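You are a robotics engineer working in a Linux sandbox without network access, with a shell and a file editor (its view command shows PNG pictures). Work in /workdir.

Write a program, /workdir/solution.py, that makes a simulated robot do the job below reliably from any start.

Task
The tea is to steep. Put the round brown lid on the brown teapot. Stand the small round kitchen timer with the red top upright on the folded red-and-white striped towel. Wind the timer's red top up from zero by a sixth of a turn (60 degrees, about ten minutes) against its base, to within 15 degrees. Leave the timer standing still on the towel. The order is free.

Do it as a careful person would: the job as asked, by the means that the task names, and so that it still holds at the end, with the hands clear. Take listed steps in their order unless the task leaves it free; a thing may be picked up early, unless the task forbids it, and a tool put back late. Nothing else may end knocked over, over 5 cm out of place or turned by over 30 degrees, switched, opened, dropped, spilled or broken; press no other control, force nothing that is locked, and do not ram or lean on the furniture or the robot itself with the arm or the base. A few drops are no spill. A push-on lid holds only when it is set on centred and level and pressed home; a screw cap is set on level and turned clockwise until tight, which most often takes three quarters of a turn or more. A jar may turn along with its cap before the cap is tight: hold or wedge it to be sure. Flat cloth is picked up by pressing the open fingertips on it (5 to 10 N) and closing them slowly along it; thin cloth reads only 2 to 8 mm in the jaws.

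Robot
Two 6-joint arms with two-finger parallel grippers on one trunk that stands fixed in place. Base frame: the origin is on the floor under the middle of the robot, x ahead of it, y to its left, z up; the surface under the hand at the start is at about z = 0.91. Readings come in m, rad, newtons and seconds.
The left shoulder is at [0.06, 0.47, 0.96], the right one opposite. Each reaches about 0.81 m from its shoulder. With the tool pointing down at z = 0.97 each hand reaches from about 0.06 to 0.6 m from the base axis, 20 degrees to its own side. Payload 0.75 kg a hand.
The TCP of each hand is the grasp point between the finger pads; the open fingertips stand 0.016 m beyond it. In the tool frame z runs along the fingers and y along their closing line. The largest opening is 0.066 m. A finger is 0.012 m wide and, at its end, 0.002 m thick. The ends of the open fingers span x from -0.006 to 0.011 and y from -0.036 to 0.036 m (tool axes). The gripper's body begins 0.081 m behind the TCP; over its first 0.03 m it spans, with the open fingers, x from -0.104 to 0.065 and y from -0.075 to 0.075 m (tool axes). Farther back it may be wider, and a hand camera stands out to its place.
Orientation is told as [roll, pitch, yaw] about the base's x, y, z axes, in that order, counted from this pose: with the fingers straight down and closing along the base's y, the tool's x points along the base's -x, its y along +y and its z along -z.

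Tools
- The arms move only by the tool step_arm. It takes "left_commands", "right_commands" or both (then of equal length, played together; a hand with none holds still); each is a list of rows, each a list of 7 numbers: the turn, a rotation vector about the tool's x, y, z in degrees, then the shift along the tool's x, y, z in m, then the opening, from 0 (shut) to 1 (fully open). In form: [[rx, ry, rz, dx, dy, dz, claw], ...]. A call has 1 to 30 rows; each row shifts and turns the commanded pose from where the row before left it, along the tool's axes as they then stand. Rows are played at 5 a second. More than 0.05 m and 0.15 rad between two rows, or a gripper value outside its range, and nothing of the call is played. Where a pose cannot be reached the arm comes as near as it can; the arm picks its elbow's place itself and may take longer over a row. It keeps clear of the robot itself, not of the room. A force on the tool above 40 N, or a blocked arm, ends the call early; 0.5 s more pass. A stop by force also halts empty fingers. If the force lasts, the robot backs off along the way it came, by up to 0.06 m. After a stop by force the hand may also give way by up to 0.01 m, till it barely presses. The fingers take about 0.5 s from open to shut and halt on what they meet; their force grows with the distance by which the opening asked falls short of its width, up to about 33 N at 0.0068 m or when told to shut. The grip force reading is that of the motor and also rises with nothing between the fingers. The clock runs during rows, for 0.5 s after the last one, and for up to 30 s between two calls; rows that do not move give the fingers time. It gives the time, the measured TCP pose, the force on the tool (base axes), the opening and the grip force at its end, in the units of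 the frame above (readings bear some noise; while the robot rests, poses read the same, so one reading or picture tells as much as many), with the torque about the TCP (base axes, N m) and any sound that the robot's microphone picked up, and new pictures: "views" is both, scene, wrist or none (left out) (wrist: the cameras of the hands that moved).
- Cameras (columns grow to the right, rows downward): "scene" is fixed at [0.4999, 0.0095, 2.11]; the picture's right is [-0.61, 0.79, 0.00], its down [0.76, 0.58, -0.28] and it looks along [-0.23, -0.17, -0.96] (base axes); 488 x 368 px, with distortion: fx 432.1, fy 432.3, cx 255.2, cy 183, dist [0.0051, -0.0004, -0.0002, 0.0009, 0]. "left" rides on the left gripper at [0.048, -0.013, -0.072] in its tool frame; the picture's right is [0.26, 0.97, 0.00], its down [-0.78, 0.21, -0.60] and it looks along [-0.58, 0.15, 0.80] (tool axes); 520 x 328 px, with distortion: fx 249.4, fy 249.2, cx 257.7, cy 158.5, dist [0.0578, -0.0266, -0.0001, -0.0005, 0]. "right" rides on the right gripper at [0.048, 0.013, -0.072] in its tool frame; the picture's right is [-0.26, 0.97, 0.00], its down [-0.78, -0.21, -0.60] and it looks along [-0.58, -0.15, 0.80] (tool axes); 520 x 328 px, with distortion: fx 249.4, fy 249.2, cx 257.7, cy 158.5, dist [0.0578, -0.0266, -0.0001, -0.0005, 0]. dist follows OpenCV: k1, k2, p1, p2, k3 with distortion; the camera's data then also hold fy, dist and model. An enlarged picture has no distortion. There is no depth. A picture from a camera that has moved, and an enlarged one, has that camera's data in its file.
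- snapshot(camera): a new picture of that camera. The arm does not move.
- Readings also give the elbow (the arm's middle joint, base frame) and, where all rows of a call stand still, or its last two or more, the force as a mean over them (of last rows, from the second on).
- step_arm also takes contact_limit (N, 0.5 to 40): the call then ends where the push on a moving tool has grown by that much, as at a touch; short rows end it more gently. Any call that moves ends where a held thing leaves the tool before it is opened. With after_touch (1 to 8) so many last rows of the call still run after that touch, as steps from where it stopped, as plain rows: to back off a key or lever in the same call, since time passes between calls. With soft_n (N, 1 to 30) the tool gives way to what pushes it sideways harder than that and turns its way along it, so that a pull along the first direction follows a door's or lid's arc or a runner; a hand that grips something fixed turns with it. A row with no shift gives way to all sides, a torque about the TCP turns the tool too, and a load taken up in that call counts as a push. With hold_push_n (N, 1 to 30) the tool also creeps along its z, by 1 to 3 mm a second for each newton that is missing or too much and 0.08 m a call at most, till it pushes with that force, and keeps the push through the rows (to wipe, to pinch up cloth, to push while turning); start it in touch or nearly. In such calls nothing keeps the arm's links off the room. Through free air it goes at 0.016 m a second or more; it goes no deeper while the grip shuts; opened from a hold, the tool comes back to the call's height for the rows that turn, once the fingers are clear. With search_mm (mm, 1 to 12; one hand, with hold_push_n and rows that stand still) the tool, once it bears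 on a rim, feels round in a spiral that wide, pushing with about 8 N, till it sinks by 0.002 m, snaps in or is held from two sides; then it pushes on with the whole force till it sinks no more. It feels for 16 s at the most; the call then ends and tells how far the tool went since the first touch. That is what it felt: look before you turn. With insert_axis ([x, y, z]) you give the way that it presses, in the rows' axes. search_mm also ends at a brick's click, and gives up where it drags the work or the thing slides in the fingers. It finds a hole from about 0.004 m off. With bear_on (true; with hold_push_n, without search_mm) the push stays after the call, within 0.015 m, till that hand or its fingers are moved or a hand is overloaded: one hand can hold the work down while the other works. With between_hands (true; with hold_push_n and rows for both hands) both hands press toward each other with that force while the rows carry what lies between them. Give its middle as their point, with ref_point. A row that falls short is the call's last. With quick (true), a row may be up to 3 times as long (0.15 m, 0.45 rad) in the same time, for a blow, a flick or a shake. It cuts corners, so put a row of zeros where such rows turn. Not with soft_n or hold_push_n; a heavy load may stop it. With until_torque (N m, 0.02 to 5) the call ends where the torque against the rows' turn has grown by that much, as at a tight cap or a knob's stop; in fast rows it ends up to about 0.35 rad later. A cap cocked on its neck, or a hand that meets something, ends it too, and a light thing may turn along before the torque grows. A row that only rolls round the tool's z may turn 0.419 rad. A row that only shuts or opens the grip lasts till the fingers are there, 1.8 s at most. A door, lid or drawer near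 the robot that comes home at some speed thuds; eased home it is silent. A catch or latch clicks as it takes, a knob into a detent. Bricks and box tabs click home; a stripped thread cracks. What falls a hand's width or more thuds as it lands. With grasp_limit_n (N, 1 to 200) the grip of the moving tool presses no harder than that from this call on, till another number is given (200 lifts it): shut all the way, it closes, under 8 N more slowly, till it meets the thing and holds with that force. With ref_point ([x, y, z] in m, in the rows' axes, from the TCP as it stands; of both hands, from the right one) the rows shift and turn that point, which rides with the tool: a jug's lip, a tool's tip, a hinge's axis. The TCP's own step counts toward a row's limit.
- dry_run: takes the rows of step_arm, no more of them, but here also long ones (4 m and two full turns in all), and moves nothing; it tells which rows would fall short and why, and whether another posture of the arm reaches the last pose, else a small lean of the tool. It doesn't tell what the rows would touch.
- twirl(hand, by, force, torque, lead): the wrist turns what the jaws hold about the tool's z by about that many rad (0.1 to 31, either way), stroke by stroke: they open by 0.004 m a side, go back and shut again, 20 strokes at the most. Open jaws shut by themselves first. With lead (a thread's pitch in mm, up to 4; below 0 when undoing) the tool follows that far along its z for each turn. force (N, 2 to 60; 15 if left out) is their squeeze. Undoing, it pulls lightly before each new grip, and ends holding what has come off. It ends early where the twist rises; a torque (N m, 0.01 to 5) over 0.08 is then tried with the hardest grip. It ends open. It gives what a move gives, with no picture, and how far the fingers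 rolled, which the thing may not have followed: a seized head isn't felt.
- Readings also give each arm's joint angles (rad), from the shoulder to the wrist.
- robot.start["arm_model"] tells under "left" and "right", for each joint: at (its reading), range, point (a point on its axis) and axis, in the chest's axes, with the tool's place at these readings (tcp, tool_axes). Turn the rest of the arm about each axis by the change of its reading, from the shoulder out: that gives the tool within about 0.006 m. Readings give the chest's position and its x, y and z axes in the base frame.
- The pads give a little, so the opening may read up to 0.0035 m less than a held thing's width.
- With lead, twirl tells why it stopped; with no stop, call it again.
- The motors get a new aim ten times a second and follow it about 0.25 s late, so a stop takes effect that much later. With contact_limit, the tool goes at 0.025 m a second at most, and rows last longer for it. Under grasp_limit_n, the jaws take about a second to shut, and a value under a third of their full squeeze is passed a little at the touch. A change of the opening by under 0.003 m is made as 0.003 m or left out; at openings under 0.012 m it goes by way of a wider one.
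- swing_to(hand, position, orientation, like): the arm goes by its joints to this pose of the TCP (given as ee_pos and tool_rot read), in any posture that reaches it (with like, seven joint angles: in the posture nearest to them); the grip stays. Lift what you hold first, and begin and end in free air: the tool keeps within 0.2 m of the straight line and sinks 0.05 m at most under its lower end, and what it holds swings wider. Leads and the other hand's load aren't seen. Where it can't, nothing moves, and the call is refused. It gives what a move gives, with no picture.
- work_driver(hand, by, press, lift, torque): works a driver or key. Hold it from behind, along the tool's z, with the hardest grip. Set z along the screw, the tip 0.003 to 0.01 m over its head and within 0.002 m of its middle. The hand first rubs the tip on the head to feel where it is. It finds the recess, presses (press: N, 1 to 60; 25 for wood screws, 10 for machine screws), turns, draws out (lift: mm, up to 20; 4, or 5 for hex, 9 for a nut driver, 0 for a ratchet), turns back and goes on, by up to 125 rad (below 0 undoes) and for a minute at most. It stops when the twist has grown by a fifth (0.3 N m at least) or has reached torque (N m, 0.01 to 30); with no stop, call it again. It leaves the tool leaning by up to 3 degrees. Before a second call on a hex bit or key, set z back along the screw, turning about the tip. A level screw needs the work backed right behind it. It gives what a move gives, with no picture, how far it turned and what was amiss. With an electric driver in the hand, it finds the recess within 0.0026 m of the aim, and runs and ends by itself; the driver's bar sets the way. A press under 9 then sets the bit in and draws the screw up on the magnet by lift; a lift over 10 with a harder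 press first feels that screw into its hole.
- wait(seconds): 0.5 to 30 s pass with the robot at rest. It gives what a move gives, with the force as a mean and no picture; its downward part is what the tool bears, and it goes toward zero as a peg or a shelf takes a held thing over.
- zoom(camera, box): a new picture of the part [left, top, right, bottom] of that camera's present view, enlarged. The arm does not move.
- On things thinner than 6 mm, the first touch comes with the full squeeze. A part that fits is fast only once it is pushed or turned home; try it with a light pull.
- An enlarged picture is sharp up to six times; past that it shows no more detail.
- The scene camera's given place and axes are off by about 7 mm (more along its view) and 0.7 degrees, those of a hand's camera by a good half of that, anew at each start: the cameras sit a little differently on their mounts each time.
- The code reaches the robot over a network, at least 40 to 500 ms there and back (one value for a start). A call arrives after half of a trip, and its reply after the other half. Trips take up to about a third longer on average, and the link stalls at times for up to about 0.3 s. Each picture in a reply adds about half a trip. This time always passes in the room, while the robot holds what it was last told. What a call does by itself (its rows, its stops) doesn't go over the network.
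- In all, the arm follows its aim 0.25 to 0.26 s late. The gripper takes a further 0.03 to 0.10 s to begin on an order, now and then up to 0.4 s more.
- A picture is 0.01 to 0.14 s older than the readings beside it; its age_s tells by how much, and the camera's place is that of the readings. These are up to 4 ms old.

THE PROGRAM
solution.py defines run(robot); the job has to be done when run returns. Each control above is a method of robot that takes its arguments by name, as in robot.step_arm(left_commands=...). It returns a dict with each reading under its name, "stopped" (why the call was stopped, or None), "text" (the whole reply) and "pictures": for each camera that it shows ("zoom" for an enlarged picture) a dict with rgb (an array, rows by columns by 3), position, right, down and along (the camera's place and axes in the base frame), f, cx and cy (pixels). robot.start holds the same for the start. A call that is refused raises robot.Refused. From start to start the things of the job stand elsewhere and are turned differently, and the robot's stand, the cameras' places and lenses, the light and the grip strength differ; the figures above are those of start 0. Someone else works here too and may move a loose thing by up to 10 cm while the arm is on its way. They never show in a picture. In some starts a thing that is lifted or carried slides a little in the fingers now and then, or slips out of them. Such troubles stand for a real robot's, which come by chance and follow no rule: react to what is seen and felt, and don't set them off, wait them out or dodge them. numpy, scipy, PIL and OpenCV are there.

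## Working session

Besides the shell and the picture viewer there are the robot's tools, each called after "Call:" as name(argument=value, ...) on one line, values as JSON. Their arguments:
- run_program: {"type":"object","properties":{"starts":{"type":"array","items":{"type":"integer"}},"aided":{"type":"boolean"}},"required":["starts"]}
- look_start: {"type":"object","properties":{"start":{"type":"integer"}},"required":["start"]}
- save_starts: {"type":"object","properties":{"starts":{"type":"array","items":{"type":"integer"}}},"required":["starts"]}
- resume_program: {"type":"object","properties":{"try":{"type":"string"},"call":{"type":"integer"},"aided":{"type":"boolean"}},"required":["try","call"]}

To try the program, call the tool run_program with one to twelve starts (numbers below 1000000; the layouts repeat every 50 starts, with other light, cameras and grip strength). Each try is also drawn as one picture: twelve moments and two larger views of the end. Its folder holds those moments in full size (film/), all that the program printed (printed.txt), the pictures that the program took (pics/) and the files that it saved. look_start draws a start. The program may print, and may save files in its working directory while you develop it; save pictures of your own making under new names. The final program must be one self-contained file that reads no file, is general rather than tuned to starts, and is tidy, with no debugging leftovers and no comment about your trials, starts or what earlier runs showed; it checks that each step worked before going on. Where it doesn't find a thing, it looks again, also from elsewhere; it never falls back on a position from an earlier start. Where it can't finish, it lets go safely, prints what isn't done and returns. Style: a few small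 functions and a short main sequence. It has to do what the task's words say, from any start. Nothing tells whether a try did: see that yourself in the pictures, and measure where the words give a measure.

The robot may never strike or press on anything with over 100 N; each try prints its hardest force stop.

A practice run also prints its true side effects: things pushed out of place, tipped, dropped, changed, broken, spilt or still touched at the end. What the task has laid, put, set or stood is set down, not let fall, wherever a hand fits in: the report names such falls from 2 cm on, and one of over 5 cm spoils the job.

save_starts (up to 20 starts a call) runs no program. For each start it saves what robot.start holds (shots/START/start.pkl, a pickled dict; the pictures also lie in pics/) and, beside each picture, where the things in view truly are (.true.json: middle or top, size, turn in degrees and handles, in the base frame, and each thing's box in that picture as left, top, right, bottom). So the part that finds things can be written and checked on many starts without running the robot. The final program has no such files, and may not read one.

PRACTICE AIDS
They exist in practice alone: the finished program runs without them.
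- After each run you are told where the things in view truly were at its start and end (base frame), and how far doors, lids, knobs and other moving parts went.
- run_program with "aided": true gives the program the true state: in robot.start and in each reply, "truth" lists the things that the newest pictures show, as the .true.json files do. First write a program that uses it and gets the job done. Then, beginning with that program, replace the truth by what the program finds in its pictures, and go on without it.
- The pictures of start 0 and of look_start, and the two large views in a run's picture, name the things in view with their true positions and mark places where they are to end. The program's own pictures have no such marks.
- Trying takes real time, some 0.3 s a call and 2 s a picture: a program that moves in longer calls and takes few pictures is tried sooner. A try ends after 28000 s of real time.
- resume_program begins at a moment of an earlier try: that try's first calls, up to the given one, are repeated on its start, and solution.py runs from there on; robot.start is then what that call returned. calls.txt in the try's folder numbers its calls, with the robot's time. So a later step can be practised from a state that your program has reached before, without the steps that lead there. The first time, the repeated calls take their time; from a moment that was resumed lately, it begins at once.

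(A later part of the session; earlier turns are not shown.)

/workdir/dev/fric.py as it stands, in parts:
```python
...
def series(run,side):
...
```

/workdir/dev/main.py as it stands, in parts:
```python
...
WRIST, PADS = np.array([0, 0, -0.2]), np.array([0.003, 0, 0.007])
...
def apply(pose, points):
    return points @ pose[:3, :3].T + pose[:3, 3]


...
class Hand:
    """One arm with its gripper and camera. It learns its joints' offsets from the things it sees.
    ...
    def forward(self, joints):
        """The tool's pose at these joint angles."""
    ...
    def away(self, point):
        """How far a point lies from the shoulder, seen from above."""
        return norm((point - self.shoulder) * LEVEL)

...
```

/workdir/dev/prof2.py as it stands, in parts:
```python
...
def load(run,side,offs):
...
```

```bash
cd /workdir && cat dev/t_reach.py; cat dev/fric.py; cat dev/t_moved.py; ls shots | tr '\n' ' '
```

```text
import pickle,json,sys,glob,numpy as np
sys.path.insert(0,'dev')
from main import *
log,_=pickle.load(open('runs/011_start22/log.pkl','rb'))
for i in range(10,16):
    n,k,r=log[i]; print(i,n,len(k.get('right_commands',[])),r['right_joint angles'],r['right_ee_pos'],r['right_tool_rot'],r['right_wrist_force'])
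class R: pass
rows=[]
for s in range(40):
    rb=R(); rb.start=pickle.load(open(f'shots/{s}/start.pkl','rb'))
    h=Hand(rb,'right')
    f=glob.glob(f'shots/{s}/pics/*scene.true.json')[0]; t=json.load(open(f))
    t=t if isinstance(t,list) else t['things']
    t={x['name']:x for x in t}
    if 'teapot lid' not in t or 'teapot' not in t: print(s,'hidden'); continue
    D=at_height(np.array(t['teapot lid']['centre']),0.91); P=at_height(np.array(t['teapot']['centre']),0.91)
    lean=h.place_for(at_height(P,LID_SEAT+0.02+LID.grip),PADS,0.4)[3]
    j=h.joints
    pl=h.place_for(D+LID.grip*UP,PADS,lean)
    for _ in range(3): j=h.solve(pl,j)
    j2=j
    for _ in range(3): j2=h.solve(h.place_for(D+LID.grip*UP,NEAR,lean),j2)
    rows.append((round(h.away(P),3),s,round(h.away(D),3),round(lean,2),j.round(2),j2.round(2)))
for r in sorted(rows,key=lambda r:r[:2]): print(*r)
import sys,pickle,types; sys.path.insert(0,'dev')
from main import *
def series(run,side):
    log=pickle.load(open(run+'/log.pkl','rb')); log=log[0] if isinstance(log,tuple) else log
    h=Hand(types.SimpleNamespace(start=log[0][2]),side); aim=None; out=[]
    for i,(n,k,o) in enumerate(log):
        if n=='swing_to' and k['hand']==side:
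            aim=np.eye(4); aim[:3,:3]=Rotation.from_euler('xyz',k['orientation']).as_matrix()@np.diag([-1,1,-1]); aim[:3,3]=k['position']
        elif n=='step_arm' and side+'_commands' in k and aim is not None:
            for r in k[side+'_commands']: aim=aim@frame(np.radians(r[:3]),r[3:6])
        else: continue
        h.read(o)
        if o['stopped']: aim=h.forward(h.joints); continue
        q=least_squares(lambda q:np.r_[twist(inv(aim)@h.forward(q)),1e-3*(q-h.joints)],h.joints).x
        out.append((i,q,h.joints.copy(),h.gap))
    return out
if __name__=='__main__':
    for r,side in [a.split(':') for a in sys.argv[1:]]:
        S=series('runs/'+r,side); Q=np.array([s[1] for s in S]); A=np.array([s[2] for s in S]); d=np.diff(A,axis=0,prepend=A[:1]); E=1000*(Q-A)
        f=lambda m,j:('%5.1f±%4.1f'%(np.median(E[m,j]),1.48*np.median(np.abs(E[m,j]-np.median(E[m,j])))) if m.sum()>1 else '     -    ')
        print(r,side); print('  + ',' | '.join(f(d[:,j]>0.012,j) for j in range(6))); print('  - ',' | '.join(f(d[:,j]<-0.012,j) for j in range(6)))
import pickle,sys,numpy as np
sys.path.insert(0,'dev')
from main import *
for run in ('012_start22','012_start5','012_start38'):
    log,_=pickle.load(open(f'runs/{run}/log.pkl','rb'))
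    V=[(i,View(r['pictures']['scene'])) for i,(n,k,r) in enumerate(log) if n=='snapshot']
    pot=find_round(POT,V[0][1]); spot=pot+0.06*UP
    for i,v in V:
        (points, old), (_, new) = (from_above(view, spot[2], 0.003) for view in (V[0][1], v))
        sw = is_colour('brown', old) & is_colour("pale", new) | is_colour("pale", old) & is_colour('brown', new)
        angles = np.linspace(0, 2 * np.pi, 60)
        top, side = (v.colours(v.pixels(pot + ring(radius, z, angles))) for radius, z in ((0.022, 0.12), (0.056, 0.1)))
        print(run,i,sw[norm(points - spot, axis=-1) < 0.125].mean().round(3),is_colour("brown", top).mean().round(2),(np.median(top[:, 0])/np.median(side[:, 0])).round(2))
0 1 10 11 12 13 14 15 16 17 18 19 2 20 21 22 23 24 25 26 27 28 29 3 30 31 32 33 34 35 36 37 38 39 4 5 6 7 8 9 
```

```bash
cd /workdir && sed -n 1,62p runs/013_start10/out.txt | cut -c1-200; echo; sed -n 1,50p runs/013_start22/out.txt | cut -c1-200
```

```text
  3   3.8 located lid [ 0.5267 -0.2224  0.91  ]
  3   3.8 located teapot [ 0.7068 -0.1137  0.91  ]
  4   7.2   go r [0.450 -0.263 1.080 0.100 0.000 0.000] miss [1.0 1.2 -0.3] [-0.2 -0.0 -0.0] lag [3 -1 -11 -0 -6 -4] q [0.49 0.23 1.21 0.00 1.60 0.00] F [-16 -9 -10] gap 0.0659
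  5   8.1 sight r lid [1.] raw [ 0.5118 -0.2041  0.9135] -> [ 0.5056 -0.2257  0.9099] [-0.1 -0.2] offs [ 0.  -0.1  0.  -2.5  2.4 -0.3] teapot lid:[0.515, -0.217, 0.93] yaw-9.0 tilt0
  6  10.1   go r [0.434 -0.257 1.001 0.500 0.300 0.000] miss [-0.7 1.4 -0.1] [-0.0 0.3 0.1] lag [1 -35 6 2 -12 -0] q [0.52 -0.04 1.90 0.04 0.74 0.31] F [15 7 4] gap 0.0659
  7  11.0 sight r lid [0.95] raw [ 0.5092 -0.2257  0.9095] -> [ 0.5106 -0.2265  0.9098] [ 0. -0.] offs [-0.  -0.2  0.2 -2.7  1.9  1.2] teapot lid:[0.515, -0.217, 0.93] yaw-9.0 tilt0
  8  13.6   go r [0.625 -0.159 1.091 0.690 0.000 0.000] miss [0.5 0.4 -8.0] [-0.0 0.7 0.4] lag [-5 -2 -30 3 12 -10] q [0.50 0.67 0.64 0.05 1.13 -0.01] F [-27 -15 -14] gap 0.0659
  9  14.5 sight r teapot [0.99] raw [ 0.6908 -0.1235  0.9091] -> [ 0.6933 -0.1214  0.9098] [0.6 0.6] offs [-0.  -0.2  0.4 -2.7  1.5  1.4] teapot:[0.696, -0.105, 0.969] yaw-89.0 tilt0
 10  15.6   go r [0.646 -0.147 1.091 0.800 0.000 0.000] miss [0.7 -0.4 -6.8] [0.1 1.1 0.0] lag [-4 -15 21 -1 -25 -4] q [0.50 0.71 0.61 0.04 1.02 -0.02] F [6 4 9] gap 0.0659
 11  16.5 sight r teapot [0.94] raw [ 0.6925 -0.1225  0.9102] -> [ 0.6942 -0.1208  0.9101] [0.4 0.4] offs [-0.  -0.1  0.3 -2.7  1.3  1.5] teapot:[0.696, -0.105, 0.969] yaw-89.0 tilt0
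 12  18.6   go r [0.511 -0.226 1.098 0.400 0.000 0.405] miss [0.5 -0.6 -3.6] [-0.1 0.5 0.3] lag [-4 -41 3 -0 5 -7] q [0.43 0.31 1.08 0.23 1.37 -0.50] F [21 11 8] gap 0.0659
 13  20.5   go r [0.472 -0.271 0.965 1.000 0.000 0.405] miss [-1.1 1.4 -3.3] [0.1 0.7 -0.1] lag [-11 1 -0 10 6 -9] q [0.24 0.05 2.18 1.60 0.47 -1.95] F [3 0 6] gap 0.0659
 14  21.5 sight r lid [0.9] raw [ 0.5132 -0.2264  0.9112] -> [ 0.5117 -0.2276  0.9101] [-0.5 -0.6] offs [-0.  -0.3  0.6 -2.9  1.2  1.8] teapot lid:[0.515, -0.217, 0.93] yaw-9.0 tilt0
 15  23.2   go r [0.509 -0.231 0.991 1.000 0.000 0.405] miss [-0.4 1.4 -3.2] [-0.1 0.6 0.1] lag [-0 -2 -15 10 9 -11] q [0.31 0.15 1.94 1.36 0.48 -1.65] F [-15 -4 -1] gap 0.0659
 16  24.3   sink r [0.509 -0.230 0.970 1.000 0.000 0.405] miss [0.1 0.3 -3.1] [0.1 0.9 -0.0] lag [-7 -7 0 -8 2 12] q [0.31 0.18 1.97 1.44 0.46 -1.75] F [3 1 6] gap 0.0659
 17  25.4   sink r [0.510 -0.231 0.964 1.000 0.000 0.405] miss [0.6 -0.6 2.4] [-0.2 0.5 0.2] lag [-6 -4 4 -0 8 -1] q [0.30 0.20 1.97 1.50 0.47 -1.81] F [2 3 6] gap 0.0659
 18  26.3   sink r [0.508 -0.231 0.960 1.000 0.000 0.405] miss [-1.0 -0.1 -1.1] [-0.1 0.6 -0.0] lag [0 -3 2 10 2 -7] q [0.30 0.20 1.98 1.52 0.47 -1.84] F [4 -1 5] gap 0.0659
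 19  27.5   sink r [0.509 -0.231 0.952 1.000 0.000 0.405] miss [0.0 0.1 0.9] [-0.1 0.2 -0.1] lag [0 -2 0 -0 2 5] q [0.30 0.22 1.99 1.58 0.47 -1.91] F [3 1 5] gap 0.0659
 20  29.2   grip r [0.509 -0.231 0.952 1.000 0.000 0.405] miss [-0.5 0.1 -0.6] [-0.1 0.1 -0.0] lag [0 -2 -4 -12 2 17] q [0.30 0.22 2.00 1.59 0.47 -1.92] F [3 2 6] gap 0.0187
 21  29.2 has_moved False 0.0 teapot:[0.696, -0.105, 0.969] yaw-89.0 tilt0 
 22  32.3   go r [0.509 -0.231 1.106 0.998 0.000 0.405] miss [-1.2 2.5 -4.3] [-0.1 0.3 -0.3] lag [-3 -33 -29 -4 16 10] q [0.31 0.02 1.71 0.88 0.66 -1.08] F [-1 -0 -11] gap 0.0187
 23  34.5   go r [0.687 -0.124 1.105 1.073 0.000 0.000] miss [-1.6 1.0 -12.9] [-0.4 1.2 -0.2] lag [5 11 -62 -16 23 17] q [0.50 0.74 0.66 0.06 0.67 -0.05] F [-28 -15 -11] gap 0.0187
 24  35.4 held lid share 0.5375 change [ 0.3  0.4 -0.1] [-0.7  0.7  1. ] foot [31.8  0.3 27.4]
 24  35.4   hover r [0.687 -0.124 1.105 1.073 0.000 0.000] miss [0.3 1.0 33.2] [-0.3 1.1 -0.4] lag [5 1 -41 -11 14 17] q [0.50 0.75 0.64 0.06 0.67 -0.05] F [-31 -17 -12] gap 0.0187
 25  35.4 has_moved False 0.0004 teapot:[0.696, -0.105, 0.969] yaw-89.0 tilt0 lid-mouth [-2.7  1.5 33. ] tilt 3
 26  37.2   sink r [0.689 -0.127 1.063 1.036 0.000 0.000] miss [-2.3 -2.5 -22.8] [0.2 2.6 0.2] lag [-3 -5 -16 -5 13 4] q [0.50 0.78 0.66 0.04 0.69 -0.02] F [15 8 7] gap 0.0187
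 27  38.5   sink r [0.684 -0.115 1.076 1.036 0.000 0.000] miss [1.6 3.6 -8.8] [13.1 -1.3 -1.8] lag [3 -8 -16 -18 -4 11] q [0.60 0.78 0.66 -0.42 0.68 0.35] F [-27 -21 -11] gap 0.0187
 28  39.7   sink r [0.685 -0.120 1.076 1.036 0.000 0.000] miss [-0.1 -3.0 -8.1] [15.2 -1.2 -2.5] lag [5 -13 -9 -17 -3 15] q [0.61 0.79 0.65 -0.49 0.71 0.39] F [-28 -21 -9] gap 0.0187
 29  40.8   sink r [0.684 -0.116 1.080 1.036 0.000 0.000] miss [0.7 0.7 -4.7] [16.0 -1.9 -2.0] lag [3 -15 -2 -14 -13 12] q [0.62 0.79 0.64 -0.52 0.71 0.42] F [-28 -22 -10] gap 0.0187
 30  42.0   sink r [0.687 -0.118 1.068 1.018 0.000 0.000] miss [2.3 1.5 -5.7] [8.8 -0.6 -1.0] lag [-5 -17 -4 7 -3 -10] q [0.57 0.79 0.65 -0.26 0.68 0.22] F [7 6 7] gap 0.0187
 31  43.2   sink r [0.687 -0.121 1.068 1.018 0.000 0.000] miss [0.3 -2.1 -4.8] [10.2 -0.3 -1.4] lag [4 -17 0 -8 -11 6] q [0.57 0.79 0.64 -0.31 0.70 0.25] F [6 2 4] gap 0.0187
 32  44.1   sink r [0.687 -0.120 1.065 1.018 0.000 0.000] miss [0.4 -0.7 -7.8] [9.0 0.2 -1.0] lag [-2 -17 -4 -0 -5 -6] q [0.56 0.79 0.65 -0.26 0.69 0.22] F [-6 -1 0] gap 0.0187
 33  44.1 ALIGN believed [ 0.4 -0.7  5.2] lid-mouth [0.2 4.5 5. ] tilt 5 lean 1.0177
 34  45.6   sink r [0.691 -0.123 1.061 0.998 0.000 0.000] miss [2.5 -1.1 7.9] [1.3 -0.6 -0.3] lag [-3 -15 6 9 4 -7] q [0.51 0.79 0.66 0.00 0.66 0.00] F [21 14 15] gap 0.0187
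 36  50.0   go r [0.662 -0.139 1.112 0.998 0.000 0.000] miss [2.1 3.2 -12.6] [-0.4 1.1 0.4] lag [1 -51 1 -3 5 -2] q [0.51 0.64 0.77 0.06 0.73 -0.03] F [29 16 8] gap 0.0655
 37  50.9   go r [0.662 -0.139 1.130 0.998 0.000 0.000] miss [0.9 -0.8 -8.3] [-0.0 0.7 -0.0] lag [-2 -4 -26 -5 10 -1] q [0.50 0.66 0.67 0.05 0.80 -0.04] F [-28 -15 -14] gap 0.0655
 39  53.1 covered True 0.95 1.0863 lid-mouth [1.8 1.3 0. ] tilt 0
 40  53.1 located timer [0.3564 0.1966 0.91  ]
 41  56.5   go l [0.293 0.255 1.125 0.100 0.000 0.000] miss [-1.4 -1.1 0.4] [0.1 -0.0 0.1] lag [2 7 -19 1 -7 -4] q [0.75 -0.19 1.57 0.00 1.67 0.00] F [-7 7 -8] gap 0.0659
 42  57.5 sight l timer [1.] raw [0.3568 0.1977 0.9126] -> [0.3494 0.1862 0.9101] [-0.  -0.1] offs [-0.   0.3  0.3  1.8 -0.6  0.2] kitchen timer:[0.349, 0.198, 0.927] yaw-174.0 tilt0 dial:0.0
 43  59.3   go l [0.299 0.246 1.046 0.500 0.300 0.000] miss [-3.5 -1.6 5.6] [0.1 -0.2 -0.0] lag [-2 -19 10 4 -25 -9] q [0.76 -0.43 2.10 -0.03 0.98 -0.30] F [7 -7 5] gap 0.0659
 44  60.2 sight l timer [1.] raw [0.346  0.1881 0.9132] -> [0.3425 0.1914 0.9113] [ 0.4 -0.3] offs [-0.  -0.2  0.7  1.9 -0.1 -0.3] kitchen timer:[0.349, 0.198, 0.927] yaw-174.0 tilt0 dial:0.0
 45  62.5   go l [0.317 0.198 1.014 0.200 0.000 0.541] miss [-0.3 -0.7 0.1] [0.1 0.1 0.4] lag [3 3 -15 2 5 9] q [0.87 -0.04 1.78 -0.15 1.23 0.63] F [-8 10 -6] gap 0.0659
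 46  63.5 sight l timer [0.96] raw [0.3428 0.1888 0.9101] -> [0.3429 0.1904 0.9102] [0.1 0.7] offs [ 0.  -0.2  0.7  1.7  0.1 -0.5] kitchen timer:[0.349, 0.198, 0.927] yaw-174.0 tilt0 dial:0.0
 47  64.8   go l [0.344 0.190 1.005 0.200 0.000 0.541] miss [0.1 -0.4 -0.6] [0.0 0.1 -0.0] lag [-4 0 -14 1 -6 -3] q [0.83 0.04 1.71 -0.15 1.22 0.64] F [-10 10 -4] gap 0.0659
 48  66.1   sink l [0.344 0.190 0.985 0.200 0.000 0.541] miss [-0.7 -0.0 -2.1] [0.2 0.1 0.0] lag [-2 2 -5 -6 3 5] q [0.83 0.06 1.76 -0.15 1.15 0.64] F [0 -1 7] gap 0.0659
 49  67.2   sink l [0.344 0.189 0.975 0.200 0.000 0.541] miss [0.4 -0.6 0.8] [-0.6 0.2 -0.0] lag [-1 -4 5 1 -10 -2] q [0.84 0.07 1.77 -0.16 1.13 0.66] F [2 -1 6] gap 0.0659
 50  68.4   sink l [0.344 0.190 0.964 0.200 0.000 0.541] miss [-0.3 0.1 -0.9] [0.1 -0.1 0.3] lag [-2 -2 -2 2 -2 -1] q [0.83 0.07 1.81 -0.16 1.08 0.65] F [1 -4 7] gap 0.0659
 51  69.9   grip l [0.344 0.190 0.964 0.200 0.000 0.541] miss [-0.1 0.3 -0.2] [-0.0 -0.2 0.3] lag [-2 -2 -3 4 -1 -1] q [0.83 0.07 1.81 -0.16 1.08 0.65] F [-5 5 2] gap 0.0609
 52  70.8   go l [0.344 0.190 0.958 0.200 0.000 0.541] miss [0.5 0.3 6.0] [0.0 -0.4 0.4] lag [-1 7 7 3 -11 7] q [0.83 0.07 1.81 -0.16 1.07 0.65] F [4 -4 19] gap 0.0609
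 53  73.4   go l [0.343 0.189 0.958 0.200 0.000 -0.541] miss [0.8 1.3 5.4] [-0.9 -0.6 -0.2] lag [-0 12 -2 8 5 -9] q [0.73 0.07 1.82 0.09 1.06 -0.63] F [-7 6 7] gap 0.0609
 55  77.7   go l [0.341 0.197 1.027 0.200 0.000 -0.541] miss [-1.2 1.2 2.4] [-0.2 -0.1 0.3] lag [-2 -28 -15 -1 3 10] q [0.71 0.00 1.68 0.08 1.28 -0.62] F [0 -0 -8] gap 0.0659
 56  79.4   go l [0.289 0.262 1.104 0.000 0.000 0.000] miss [-0.9 -0.9 3.0] [-0.0 -0.5 -0.0] lag [-7 -28 -12 -2 5 -1] q [0.74 -0.16 1.58 -0.03 1.70 0.01] F [-1 -1 -8] gap 0.0659
 58  80.4 scale [np.float64(94.5), np.float64(61.7)] share 0.875 kitchen timer:[0.35, 0.196, 0.927] yaw-174.0 tilt0 dial:62.4
 59  83.1   go l [0.344 0.278 1.104 0.000 0.990 0.000] miss [-0.7 0.1 0.3] [0.1 0.2 -0.2] lag [-5 2 -13 6 1 -8] q [0.60 -0.04 1.47 -0.03 1.71 -0.98] F [-12 6 -8] gap 0.0659
 61  84.0 scale [np.float64(95.1), np.float64(61.3)] share 0.9125 kitchen timer:[0.35, 0.196, 0.927] yaw-174.0 tilt0 dial:62.1
 62  85.2   go l [0.344 0.278 1.130 0.000 0.990 0.000] miss [-0.7 0.9 -1.5] [0.3 0.0 -0.1] lag [-0 2 -20 1 6 -2] q [0.59 -0.03 1.36 -0.03 1.80 -0.98] F [-10 7 -10] gap 0.0659
 64  87.0 located timer [0.3573 0.1938 0.91  ]
 64  87.0 located towel [ 0.516 -0.002  0.927]
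 65  90.2   go l [0.294 0.253 1.125 0.100 0.000 0.000] miss [0.3 -1.9 0.6] [0.0 -0.1 0.2] lag [-2 2 -13 3 -7 -5] q [0.75 -0.17 1.54 -0.03 1.67 0.01] F [-7 8 -9] gap 0.0659
 66  91.2 sight l timer [1.] raw [0.3434 0.189  0.9102] -> [0.3447 0.1875 0.9102] [ 0.5 -0.5] offs [-0.  -0.3  0.8  1.8 -0.2 -0.5] kitchen timer:[0.35, 0.196, 0.927] yaw-174.0 tilt0 dial:61.4
 67  93.0   go l [0.294 0.247 1.046 0.500 0.300 0.000] miss [-2.7 -0.9 4.3] [0.3 -0.5 0.3] lag [6 -20 5 -7 -15 9] q [0.76 -0.44 2.10 -0.02 0.96 -0.30] F [7 -8 4] gap 0.0659

  3   4.4 located lid [ 0.4266 -0.1584  0.91  ]
  3   4.4 located teapot [ 0.6682 -0.0631  0.91  ]
  4   7.9   go r [0.361 -0.214 1.080 0.100 0.000 0.000] miss [-1.2 2.3 -0.8] [-0.1 -0.0 -0.2] lag [-1 7 -23 1 -2 -4] q [0.71 0.05 1.45 0.00 1.54 0.00] F [-10 -9 -7] gap 0.066
  5   8.8 sight r lid [0.98] raw [ 0.4211 -0.1585  0.9088] -> [ 0.4256 -0.1715  0.9099] [-0.  -0.1] offs [ 0.  -0.2 -0.1 -2.   0.9 -0.2] teapot lid:[0.424, -0.157, 0.93] yaw-9.0 tilt0
  6  10.7   go r [0.360 -0.215 1.001 0.500 0.300 0.000] miss [0.2 -0.7 1.9] [0.2 0.2 0.3] lag [-3 -36 14 5 -20 -3] q [0.70 -0.15 2.02 0.03 0.77 0.31] F [11 9 2] gap 0.066
  7  11.5 sight r lid [0.94] raw [ 0.4252 -0.167   0.9091] -> [ 0.4258 -0.1639  0.91  ] [ 0.2 -0.2] offs [ 0.  -0.2  0.1 -1.9  0.1 -3.8] teapot lid:[0.424, -0.157, 0.93] yaw-9.0 tilt0
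  8  14.2   go r [0.592 -0.114 1.093 0.670 0.000 0.000] miss [-2.0 2.0 -7.5] [-0.0 0.7 0.1] lag [-8 14 -56 4 23 -7] q [0.59 0.64 0.67 0.03 1.18 0.07] F [-23 -14 -12] gap 0.066
  9  15.1 sight r teapot [0.96] raw [ 0.6677 -0.0714  0.9103] -> [ 0.67   -0.0695  0.9101] [0.5 0.4] offs [-0.  -0.1  0.1 -1.8 -0.1 -3.7] teapot:[0.667, -0.056, 0.969] yaw-92.0 tilt0
 10  16.4   go r [0.625 -0.099 1.090 0.825 0.000 0.000] miss [-0.4 2.5 -4.7] [-0.1 0.8 0.0] lag [-8 -4 -14 5 -15 -2] q [0.58 0.70 0.63 0.03 1.00 0.07] F [-25 -16 -10] gap 0.066
 11  17.3 sight r teapot [0.91] raw [ 0.6682 -0.0699  0.9111] -> [ 0.6701 -0.068   0.9106] [0.4 0.4] offs [-0.   0.1 -0.  -1.8 -0.4 -3.7] teapot:[0.667, -0.056, 0.969] yaw-92.0 tilt0
 12  19.6   go r [0.426 -0.164 1.097 0.400 0.000 0.437] miss [2.0 2.3 -3.2] [-0.1 0.5 -0.0] lag [-3 -46 10 2 4 -9] q [0.62 0.18 1.27 0.23 1.35 -0.46] F [16 11 7] gap 0.066
 13  21.3   go r [0.398 -0.216 0.963 1.035 0.000 0.437] miss [-3.1 4.1 -1.0] [-0.3 0.7 -0.9] lag [-16 12 -3 22 18 -12] q [0.39 -0.04 2.33 1.66 0.58 -2.00] F [-0 2 5] gap 0.066
 14  22.2 sight r lid [0.86] raw [ 0.429  -0.1635  0.9108] -> [ 0.4277 -0.1642  0.9101] [-0.2 -0.5] offs [-0.  -0.   0.1 -2.  -0.4 -3.4] teapot lid:[0.424, -0.157, 0.93] yaw-9.0 tilt0
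 15  23.7   go r [0.426 -0.168 0.991 1.035 0.000 0.437] miss [-2.1 0.0 -1.0] [0.1 0.2 -0.2] lag [4 7 -24 -4 -2 9] q [0.47 0.05 2.10 1.49 0.56 -1.76] F [-11 -5 -0] gap 0.066
 16  25.0   sink r [0.424 -0.168 0.969 1.035 0.000 0.437] miss [-1.0 1.2 -4.2] [-0.3 1.1 0.2] lag [1 1 1 6 -1 -2] q [0.47 0.09 2.12 1.56 0.56 -1.84] F [1 3 7] gap 0.066
 17  25.9   sink r [0.426 -0.169 0.962 1.035 0.000 0.437] miss [-0.6 -1.0 0.5] [-0.2 0.8 0.2] lag [-3 5 1 17 10 -17] q [0.46 0.11 2.13 1.61 0.56 -1.90] F [1 1 6] gap 0.066
 18  27.0   sink r [0.426 -0.167 0.951 1.035 0.000 0.437] miss [0.8 0.3 -0.6] [-0.5 0.3 0.2] lag [3 -1 4 12 1 -10] q [0.46 0.14 2.14 1.69 0.57 -1.99] F [1 2 6] gap 0.066
 19  28.7   grip r [0.426 -0.167 0.951 1.035 0.000 0.437] miss [0.1 1.2 -0.3] [-0.5 0.4 0.2] lag [-1 -1 4 12 5 -12] q [0.47 0.14 2.14 1.69 0.57 -1.99] F [-0 -1 4] gap 0.0182
 20  28.7 has_moved False 0.0 teapot:[0.667, -0.056, 0.969] yaw-92.0 tilt0 
 21  31.8   go r [0.425 -0.166 1.105 1.028 0.000 0.437] miss [-0.1 0.5 -2.4] [-0.3 0.4 0.2] lag [4 -39 -15 -1 1 1] q [0.47 -0.08 1.84 0.97 0.72 -1.13] F [2 2 -9] gap 0.0182
 22  34.3   go r [0.664 -0.071 1.104 1.118 0.000 0.000] miss [-1.5 -0.6 -8.8] [-0.3 0.9 -0.1] lag [7 11 -52 -17 19 18] q [0.58 0.75 0.66 0.05 0.63 0.04] F [-23 -16 -9] gap 0.0182
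 23  35.2 held lid share 0.55 change [-1.9  1.   1.2] [0.4 0.6 1.1] foot [33.3 -0.6 24.4]
 23  35.2   hover r [0.664 -0.071 1.104 1.118 0.000 0.000] miss [-0.3 -0.7 35.0] [-0.1 0.9 -0.3] lag [7 4 -40 -12 14 17] q [0.58 0.76 0.65 0.04 0.64 0.04] F [-26 -18 -9] gap 0.0182
 24  35.2 has_moved False 0.0 teapot:[0.667, -0.056, 0.969] yaw-92.0 tilt0 lid-mouth [-3.7  1.3 35. ] tilt 4
 25  36.8   sink r [0.665 -0.069 1.070 1.102 0.000 0.000] miss [0.3 1.4 -15.9] [0.4 1.9 -0.0] lag [2 -7 0 3 -11 -1] q [0.59 0.78 0.68 0.02 0.62 0.07] F [4 2 6] gap 0.0182
 26  37.7   sink r [0.667 -0.071 1.067 1.084 0.000 0.000] miss [0.5 -1.7 -6.1] [0.0 1.1 -0.2] lag [-1 -10 0 -2 -14 3] q [0.58 0.78 0.68 0.04 0.62 0.06] F [-14 -8 -3] gap 0.0182
 27  38.7   sink r [0.666 -0.070 1.065 1.084 0.000 0.000] miss [1.2 -0.3 -8.1] [1.1 1.0 -0.0] lag [4 -12 -4 -8 -12 7] q [0.59 0.78 0.69 -0.01 0.61 0.10] F [4 2 4] gap 0.0182
 28  40.0   sink r [0.664 -0.070 1.062 1.084 0.000 0.000] miss [-1.4 -1.1 -11.5] [5.7 1.6 -0.5] lag [6 -12 -11 -14 6 4] q [0.62 0.78 0.69 -0.19 0.63 0.25] F [-8 -9 -3] gap 0.0182
 29  41.1   sink r [0.663 -0.065 1.070 1.084 0.000 0.000] miss [1.3 1.8 -3.1] [8.3 -0.2 -1.7] lag [4 -12 -5 -21 -14 18] q [0.64 0.78 0.69 -0.30 0.62 0.33] F [-22 -19 -5] gap 0.0182
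 30  42.0   sink r [0.664 -0.066 1.068 1.084 0.000 0.000] miss [1.8 1.1 -5.1] [7.2 0.0 -1.0] lag [-3 -14 -4 7 -11 -6] q [0.64 0.78 0.69 -0.26 0.62 0.30] F [-3 -1 3] gap 0.0182
 31  42.9   sink r [0.663 -0.067 1.067 1.084 0.000 0.000] miss [-0.1 0.1 -6.5] [8.3 0.6 -1.2] lag [3 -14 -4 -14 -4 11] q [0.64 0.78 0.69 -0.29 0.63 0.33] F [-17 -14 -5] gap 0.0182
 32  42.9 ALIGN believed [-0.1  0.1  6.5] lid-mouth [-2.1  3.8  7. ] tilt 6 lean 1.0842
 33  44.2   sink r [0.668 -0.068 1.059 1.065 0.000 0.000] miss [3.4 -0.1 7.0] [1.3 -0.6 -0.1] lag [-3 -16 9 7 2 -3] q [0.59 0.78 0.70 -0.02 0.58 0.11] F [18 14 12] gap 0.0182
 35  48.0   go r [0.639 -0.088 1.109 1.065 0.000 0.000] miss [3.1 3.2 -15.0] [-0.3 1.6 -0.1] lag [-0 -61 16 0 -8 -0] q [0.59 0.64 0.83 0.04 0.64 0.06] F [26 16 5] gap 0.066
 36  48.9   go r [0.639 -0.088 1.130 1.065 0.000 0.000] miss [0.1 1.6 -1.9] [0.1 0.6 -0.1] lag [-8 -42 -4 6 -9 -4] q [0.59 0.64 0.73 0.03 0.73 0.07] F [-7 -5 -9] gap 0.066
 38  51.1 covered True 1.0 1.1107 lid-mouth [2.1 1.  0. ] tilt 0
 39  51.1 located timer [0.4585 0.1701 0.91  ]
 40  54.6   go l [0.389 0.222 1.125 0.100 0.000 0.000] miss [-1.4 0.3 -1.5] [0.1 0.4 0.3] lag [6 4 -22 1 5 3] q [0.64 0.14 1.18 0.00 1.73 -0.01] F [-13 11 -13] gap 0.066
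 41  55.5 sight l timer [1.] raw [0.4543 0.1779 0.9091] -> [0.4552 0.1612 0.9101] [ 0.  -0.1] offs [ 0.   0.2  0.1  1.7 -1.6  0.2] kitchen timer:[0.455, 0.171, 0.927] yaw-132.0 tilt0 dial:0.0
 42  57.2   go l [0.398 0.215 1.046 0.500 0.300 0.000] miss [-1.3 -0.7 1.5] [0.3 0.2 0.1] lag [4 -33 8 -1 -18 1] q [0.65 -0.10 1.80 -0.03 0.97 -0.31] F [13 -9 4] gap 0.066
 43  58.1 sight l timer [0.84] raw [0.4555 0.1661 0.9104] -> [0.4572 0.1673 0.9105] [ 0.4 -0.3] offs [ 0.   0.2 -0.   1.3 -1.5  2.7] kitchen timer:[0.455, 0.171, 0.927] yaw-132.0 tilt0 dial:0.0
 44  60.4   go l [0.431 0.171 1.013 0.200 0.000 0.541] miss [-2.1 -2.1 -4.6] [-0.4 0.3 0.4] lag [-2 2 -29 7 11 1] q [0.73 0.29 1.36 -0.14 1.36 0.56] F [-13 13 -8] gap 0.066
 45  61.3 sight l timer [0.96] raw [0.4577 0.1666 0.91  ] -> [0.458  0.1664 0.91  ] [ 0.1 -0. ] offs [ 0.   0.3 -0.1  1.3 -1.5  2.8] kitchen timer:[0.455, 0.171, 0.927] yaw-132.0 tilt0 dial:0.0
 46  62.5   go l [0.460 0.166 1.004 0.200 0.000 0.541] miss [-2.2 -0.0 -1.4] [-0.0 0.3 0.1] lag [-3 7 -26 1 8 -0] q [0.69 0.38 1.24 -0.13 1.38 0.55] F [-16 13 -7] gap 0.066
 47  63.8   sink l [0.459 0.166 0.980 0.200 0.000 0.541] miss [-0.8 -0.4 -6.0] [-0.3 0.8 -0.0] lag [5 -1 -2 -6 -4 3] q [0.69 0.40 1.29 -0.13 1.33 0.56] F [4 -2 7] gap 0.066
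 48  64.7   sink l [0.460 0.166 0.975 0.200 0.000 0.541] miss [0.4 0.4 0.7] [-0.3 0.4 0.1] lag [5 -4 6 -6 -11 3] q [0.69 0.40 1.30 -0.14 1.31 0.56] F [3 -1 6] gap 0.066
 49  65.8   sink l [0.459 0.166 0.962 0.200 0.000 0.541] miss [-0.1 0.0 -2.0] [-0.2 -0.0 -0.1] lag [4 -4 -2 -2 -2 -2] q [0.69 0.40 1.34 -0.14 1.25 0.57] F [5 -3 6] gap 0.066
 50  67.3   grip l [0.459 0.166 0.962 0.200 0.000 0.541] miss [-0.1 -0.5 -1.6] [-0.2 0.1 0.2] lag [3 -6 -4 -2 -0 2] q [0.70 0.41 1.35 -0.14 1.25 0.57] F [-2 1 3] gap 0.0608
 51  68.2   go l [0.460 0.166 0.957 0.200 0.000 0.541] miss [0.1 0.3 3.2] [-0.3 -0.1 0.2] lag [-1 -4 8 5 -12 1] q [0.69 0.41 1.35 -0.14 1.25 0.57] F [6 -7 16] gap 0.0608
 52  70.7   go l [0.459 0.165 0.957 0.200 0.000 -0.541] miss [-0.7 -0.3 4.3] [-0.6 -0.7 -0.3] lag [-1 12 -15 1 13 -7] q [0.61 0.39 1.37 0.09 1.23 -0.66] F [-14 10 2] gap 0.0608
```

```bash
cd /workdir && cat > dev/fric2.py <<'EOF'
import sys,pickle,types,glob; sys.path.insert(0,'dev')
from main import *
from fric import series
rows=[]
for run in sorted(glob.glob(sys.argv[1])):
    for side in ('left','right'):
        S=series(run,side)
        if len(S)<5: continue
        log=pickle.load(open(run+'/log.pkl','rb'))[0]
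        h=Hand(types.SimpleNamespace(start=log[0][2]),side)
        prev=None
        for i,q,a,gap in S:
            if prev is not None and log[i][0]=='step_arm':
                P=h.forward(a); w=apply(P,WRIST)
                rows.append((run[5:],side,i,*(a-prev),*(1000*(q-a)),*a,h.away(w),h.away(P[:3,3]),norm(w-h.shoulder),gap,norm(log[i][2][side+'_wrist_force']),P[2,3],len(log[i][1][side+'_commands'])))
            prev=a
pickle.dump(rows,open('/tmp/rows.pkl','wb')); print(len(rows))
EOF
python3 dev/fric2.py 'runs/01[123]_*'
cat > /tmp/an.py <<'EOF'
import pickle,numpy as np
rows=pickle.load(open('/tmp/rows.pkl','rb'))
A=np.array([r[3:] for r in rows]); d=A[:,:6]; E=A[:,6:12]; Q=A[:,12:18]; wa,ta,wd,gap,F,z,n=A[:,18:].T
key=np.array([r[0]+r[1][0] for r in rows])
f=lambda v:('%6.1f±%4.1f(%3d)'%(np.median(v),1.48*np.median(np.abs(v-np.median(v))),len(v)) if len(v)>1 else '        -       ')
for lo,hi in ((0.2,0.33),(0.33,0.39),(0.39,0.44),(0.44,0.48),(0.48,0.52),(0.52,0.56),(0.56,0.62)):
    m=(wa>=lo)&(wa<hi)
    print(lo,hi,'sh down',f(E[m&(d[:,1]>0.012),1]),'up',f(E[m&(d[:,1]<-0.012),1]),'| el down',f(E[m&(d[:,2]>0.012),2]),'up',f(E[m&(d[:,2]<-0.012),2]))
print()
for lo,hi in ((0.2,0.45),(0.45,0.5),(0.5,0.53),(0.53,0.56),(0.56,0.575),(0.575,0.585),(0.585,0.61)):
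    m=(wd>=lo)&(wd<hi)
    print(lo,hi,'sh down',f(E[m&(d[:,1]>0.012),1]),'up',f(E[m&(d[:,1]<-0.012),1]),'| el down',f(E[m&(d[:,2]>0.012),2]),'up',f(E[m&(d[:,2]<-0.012),2]),'F max',F[m].max().round(),np.percentile(F[m],90).round())
for k in sorted(set(key)):
    m=key==k
    print(k,'sh down',f(E[m&(d[:,1]>0.012),1]),'up',f(E[m&(d[:,1]<-0.012),1]),'Fmax',F[m].max().round(),'at',wd[m][F[m].argmax()].round(3))
EOF
python3 /tmp/an.py
```

```text
1095
0.2 0.33 sh down    2.1± 4.2(117) up  -28.5± 6.7(106) | el down    2.8± 5.0(136) up  -18.2± 4.9( 90)
0.33 0.39 sh down   -0.1± 3.6( 89) up  -36.5± 5.6( 47) | el down    0.7± 4.5( 89) up  -18.2± 5.0( 72)
0.39 0.44 sh down   -0.4± 4.6( 28) up  -38.0± 4.5( 13) | el down    4.3± 6.8( 14) up  -18.0± 6.0( 28)
0.44 0.48 sh down    0.8± 5.0( 22) up  -41.5± 3.3( 17) | el down   -0.7± 5.5( 27) up  -21.8± 8.1( 27)
0.48 0.52 sh down   -2.1± 8.5( 23) up  -45.9± 7.5( 19) | el down    1.6± 9.5( 22) up  -15.1±19.3( 31)
0.52 0.56 sh down   -5.2± 8.2( 49) up  -49.7±13.6( 10) | el down    0.9± 9.2( 30) up  -21.6±20.2( 55)
0.56 0.62 sh down   -7.0± 0.5(  2) up         -        | el down         -        up         -       

0.2 0.45 sh down    0.8± 4.5(175) up  -30.8± 7.5(143) | el down    2.0± 5.3(229) up  -18.3± 4.4(106) F max 23.0 16.0
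0.45 0.5 sh down    0.8± 5.6( 36) up  -36.4± 6.7( 19) | el down    4.9± 5.3(  9) up  -17.8± 6.4( 59) F max 21.0 17.0
0.5 0.53 sh down   -0.8± 4.1( 22) up  -41.7± 7.6( 12) | el down   -0.0± 6.2( 25) up  -17.1± 5.3( 21) F max 27.0 22.0
0.53 0.56 sh down    1.0± 3.5( 16) up  -40.9± 6.1( 17) | el down   -2.0± 7.4( 13) up  -19.6± 6.5( 21) F max 32.0 28.0
0.56 0.575 sh down         -        up  -46.7± 5.0(  6) | el down   -0.3± 7.6(  8) up         -        F max 33.0 33.0
0.575 0.585 sh down    1.2± 3.9( 11) up  -51.1±13.1(  7) | el down    3.2± 9.7( 17) up  -25.3±15.5( 10) F max 37.0 33.0
0.585 0.61 sh down   -5.3± 7.2( 70) up  -45.0± 7.5( 16) | el down    1.9± 7.4( 24) up  -19.0±19.0( 86) F max 39.0 35.0
011_start22l sh down   -3.8± 6.4(  9) up  -37.6±14.3(  7) Fmax 37.0 at 0.58
011_start22r sh down    9.2± 6.7(  2) up  -38.5±51.4(  4) Fmax 29.0 at 0.586
011_start5l sh down    4.5± 1.7( 14) up  -24.1± 7.3(  8) Fmax 27.0 at 0.58
011_start5r sh down         -        up  -12.5±17.5(  2) Fmax 13.0 at 0.287
012_start22r sh down    1.2± 8.0(  9) up  -41.0±12.4(  6) Fmax 35.0 at 0.591
012_start38r sh down   -1.0± 7.2(  9) up  -42.6±15.3(  8) Fmax 38.0 at 0.591
012_start5r sh down    1.2± 2.8(  6) up  -23.3±19.6(  7) Fmax 33.0 at 0.59
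013_start0l sh down   -1.2± 4.1( 21) up  -38.9± 5.3( 21) Fmax 33.0 at 0.582
013_start0r sh down   -2.0± 5.6( 13) up  -30.4±17.7( 12) Fmax 35.0 at 0.592
013_start10l sh down   -0.2± 4.3( 48) up  -32.0± 6.8( 26) Fmax 34.0 at 0.593
013_start10r sh down   -2.9± 2.1( 10) up  -35.4± 8.5(  5) Fmax 37.0 at 0.591
013_start16l sh down   -0.5± 4.8( 59) up  -30.5± 6.8( 34) Fmax 37.0 at 0.593
013_start16r sh down   -1.1± 5.4(  8) up  -37.5± 9.5(  5) Fmax 33.0 at 0.59
013_start21l sh down    2.0± 4.7( 62) up  -30.0± 5.2( 32) Fmax 35.0 at 0.593
013_start21r sh down   -0.2± 4.4(  7) up  -14.2±28.1(  6) Fmax 33.0 at 0.593
013_start22l sh down   -0.0± 2.9( 16) up  -38.2± 4.9( 10) Fmax 33.0 at 0.58
013_start22r sh down    5.0± 9.0(  9) up  -39.1±10.2(  5) Fmax 33.0 at 0.59
013_start7l sh down   -1.8± 5.2(  4) up  -39.5± 3.2(  4) Fmax 30.0 at 0.592
013_start7r sh down   -1.8± 5.3( 23) up  -35.3±11.1( 18) Fmax 39.0 at 0.593
```

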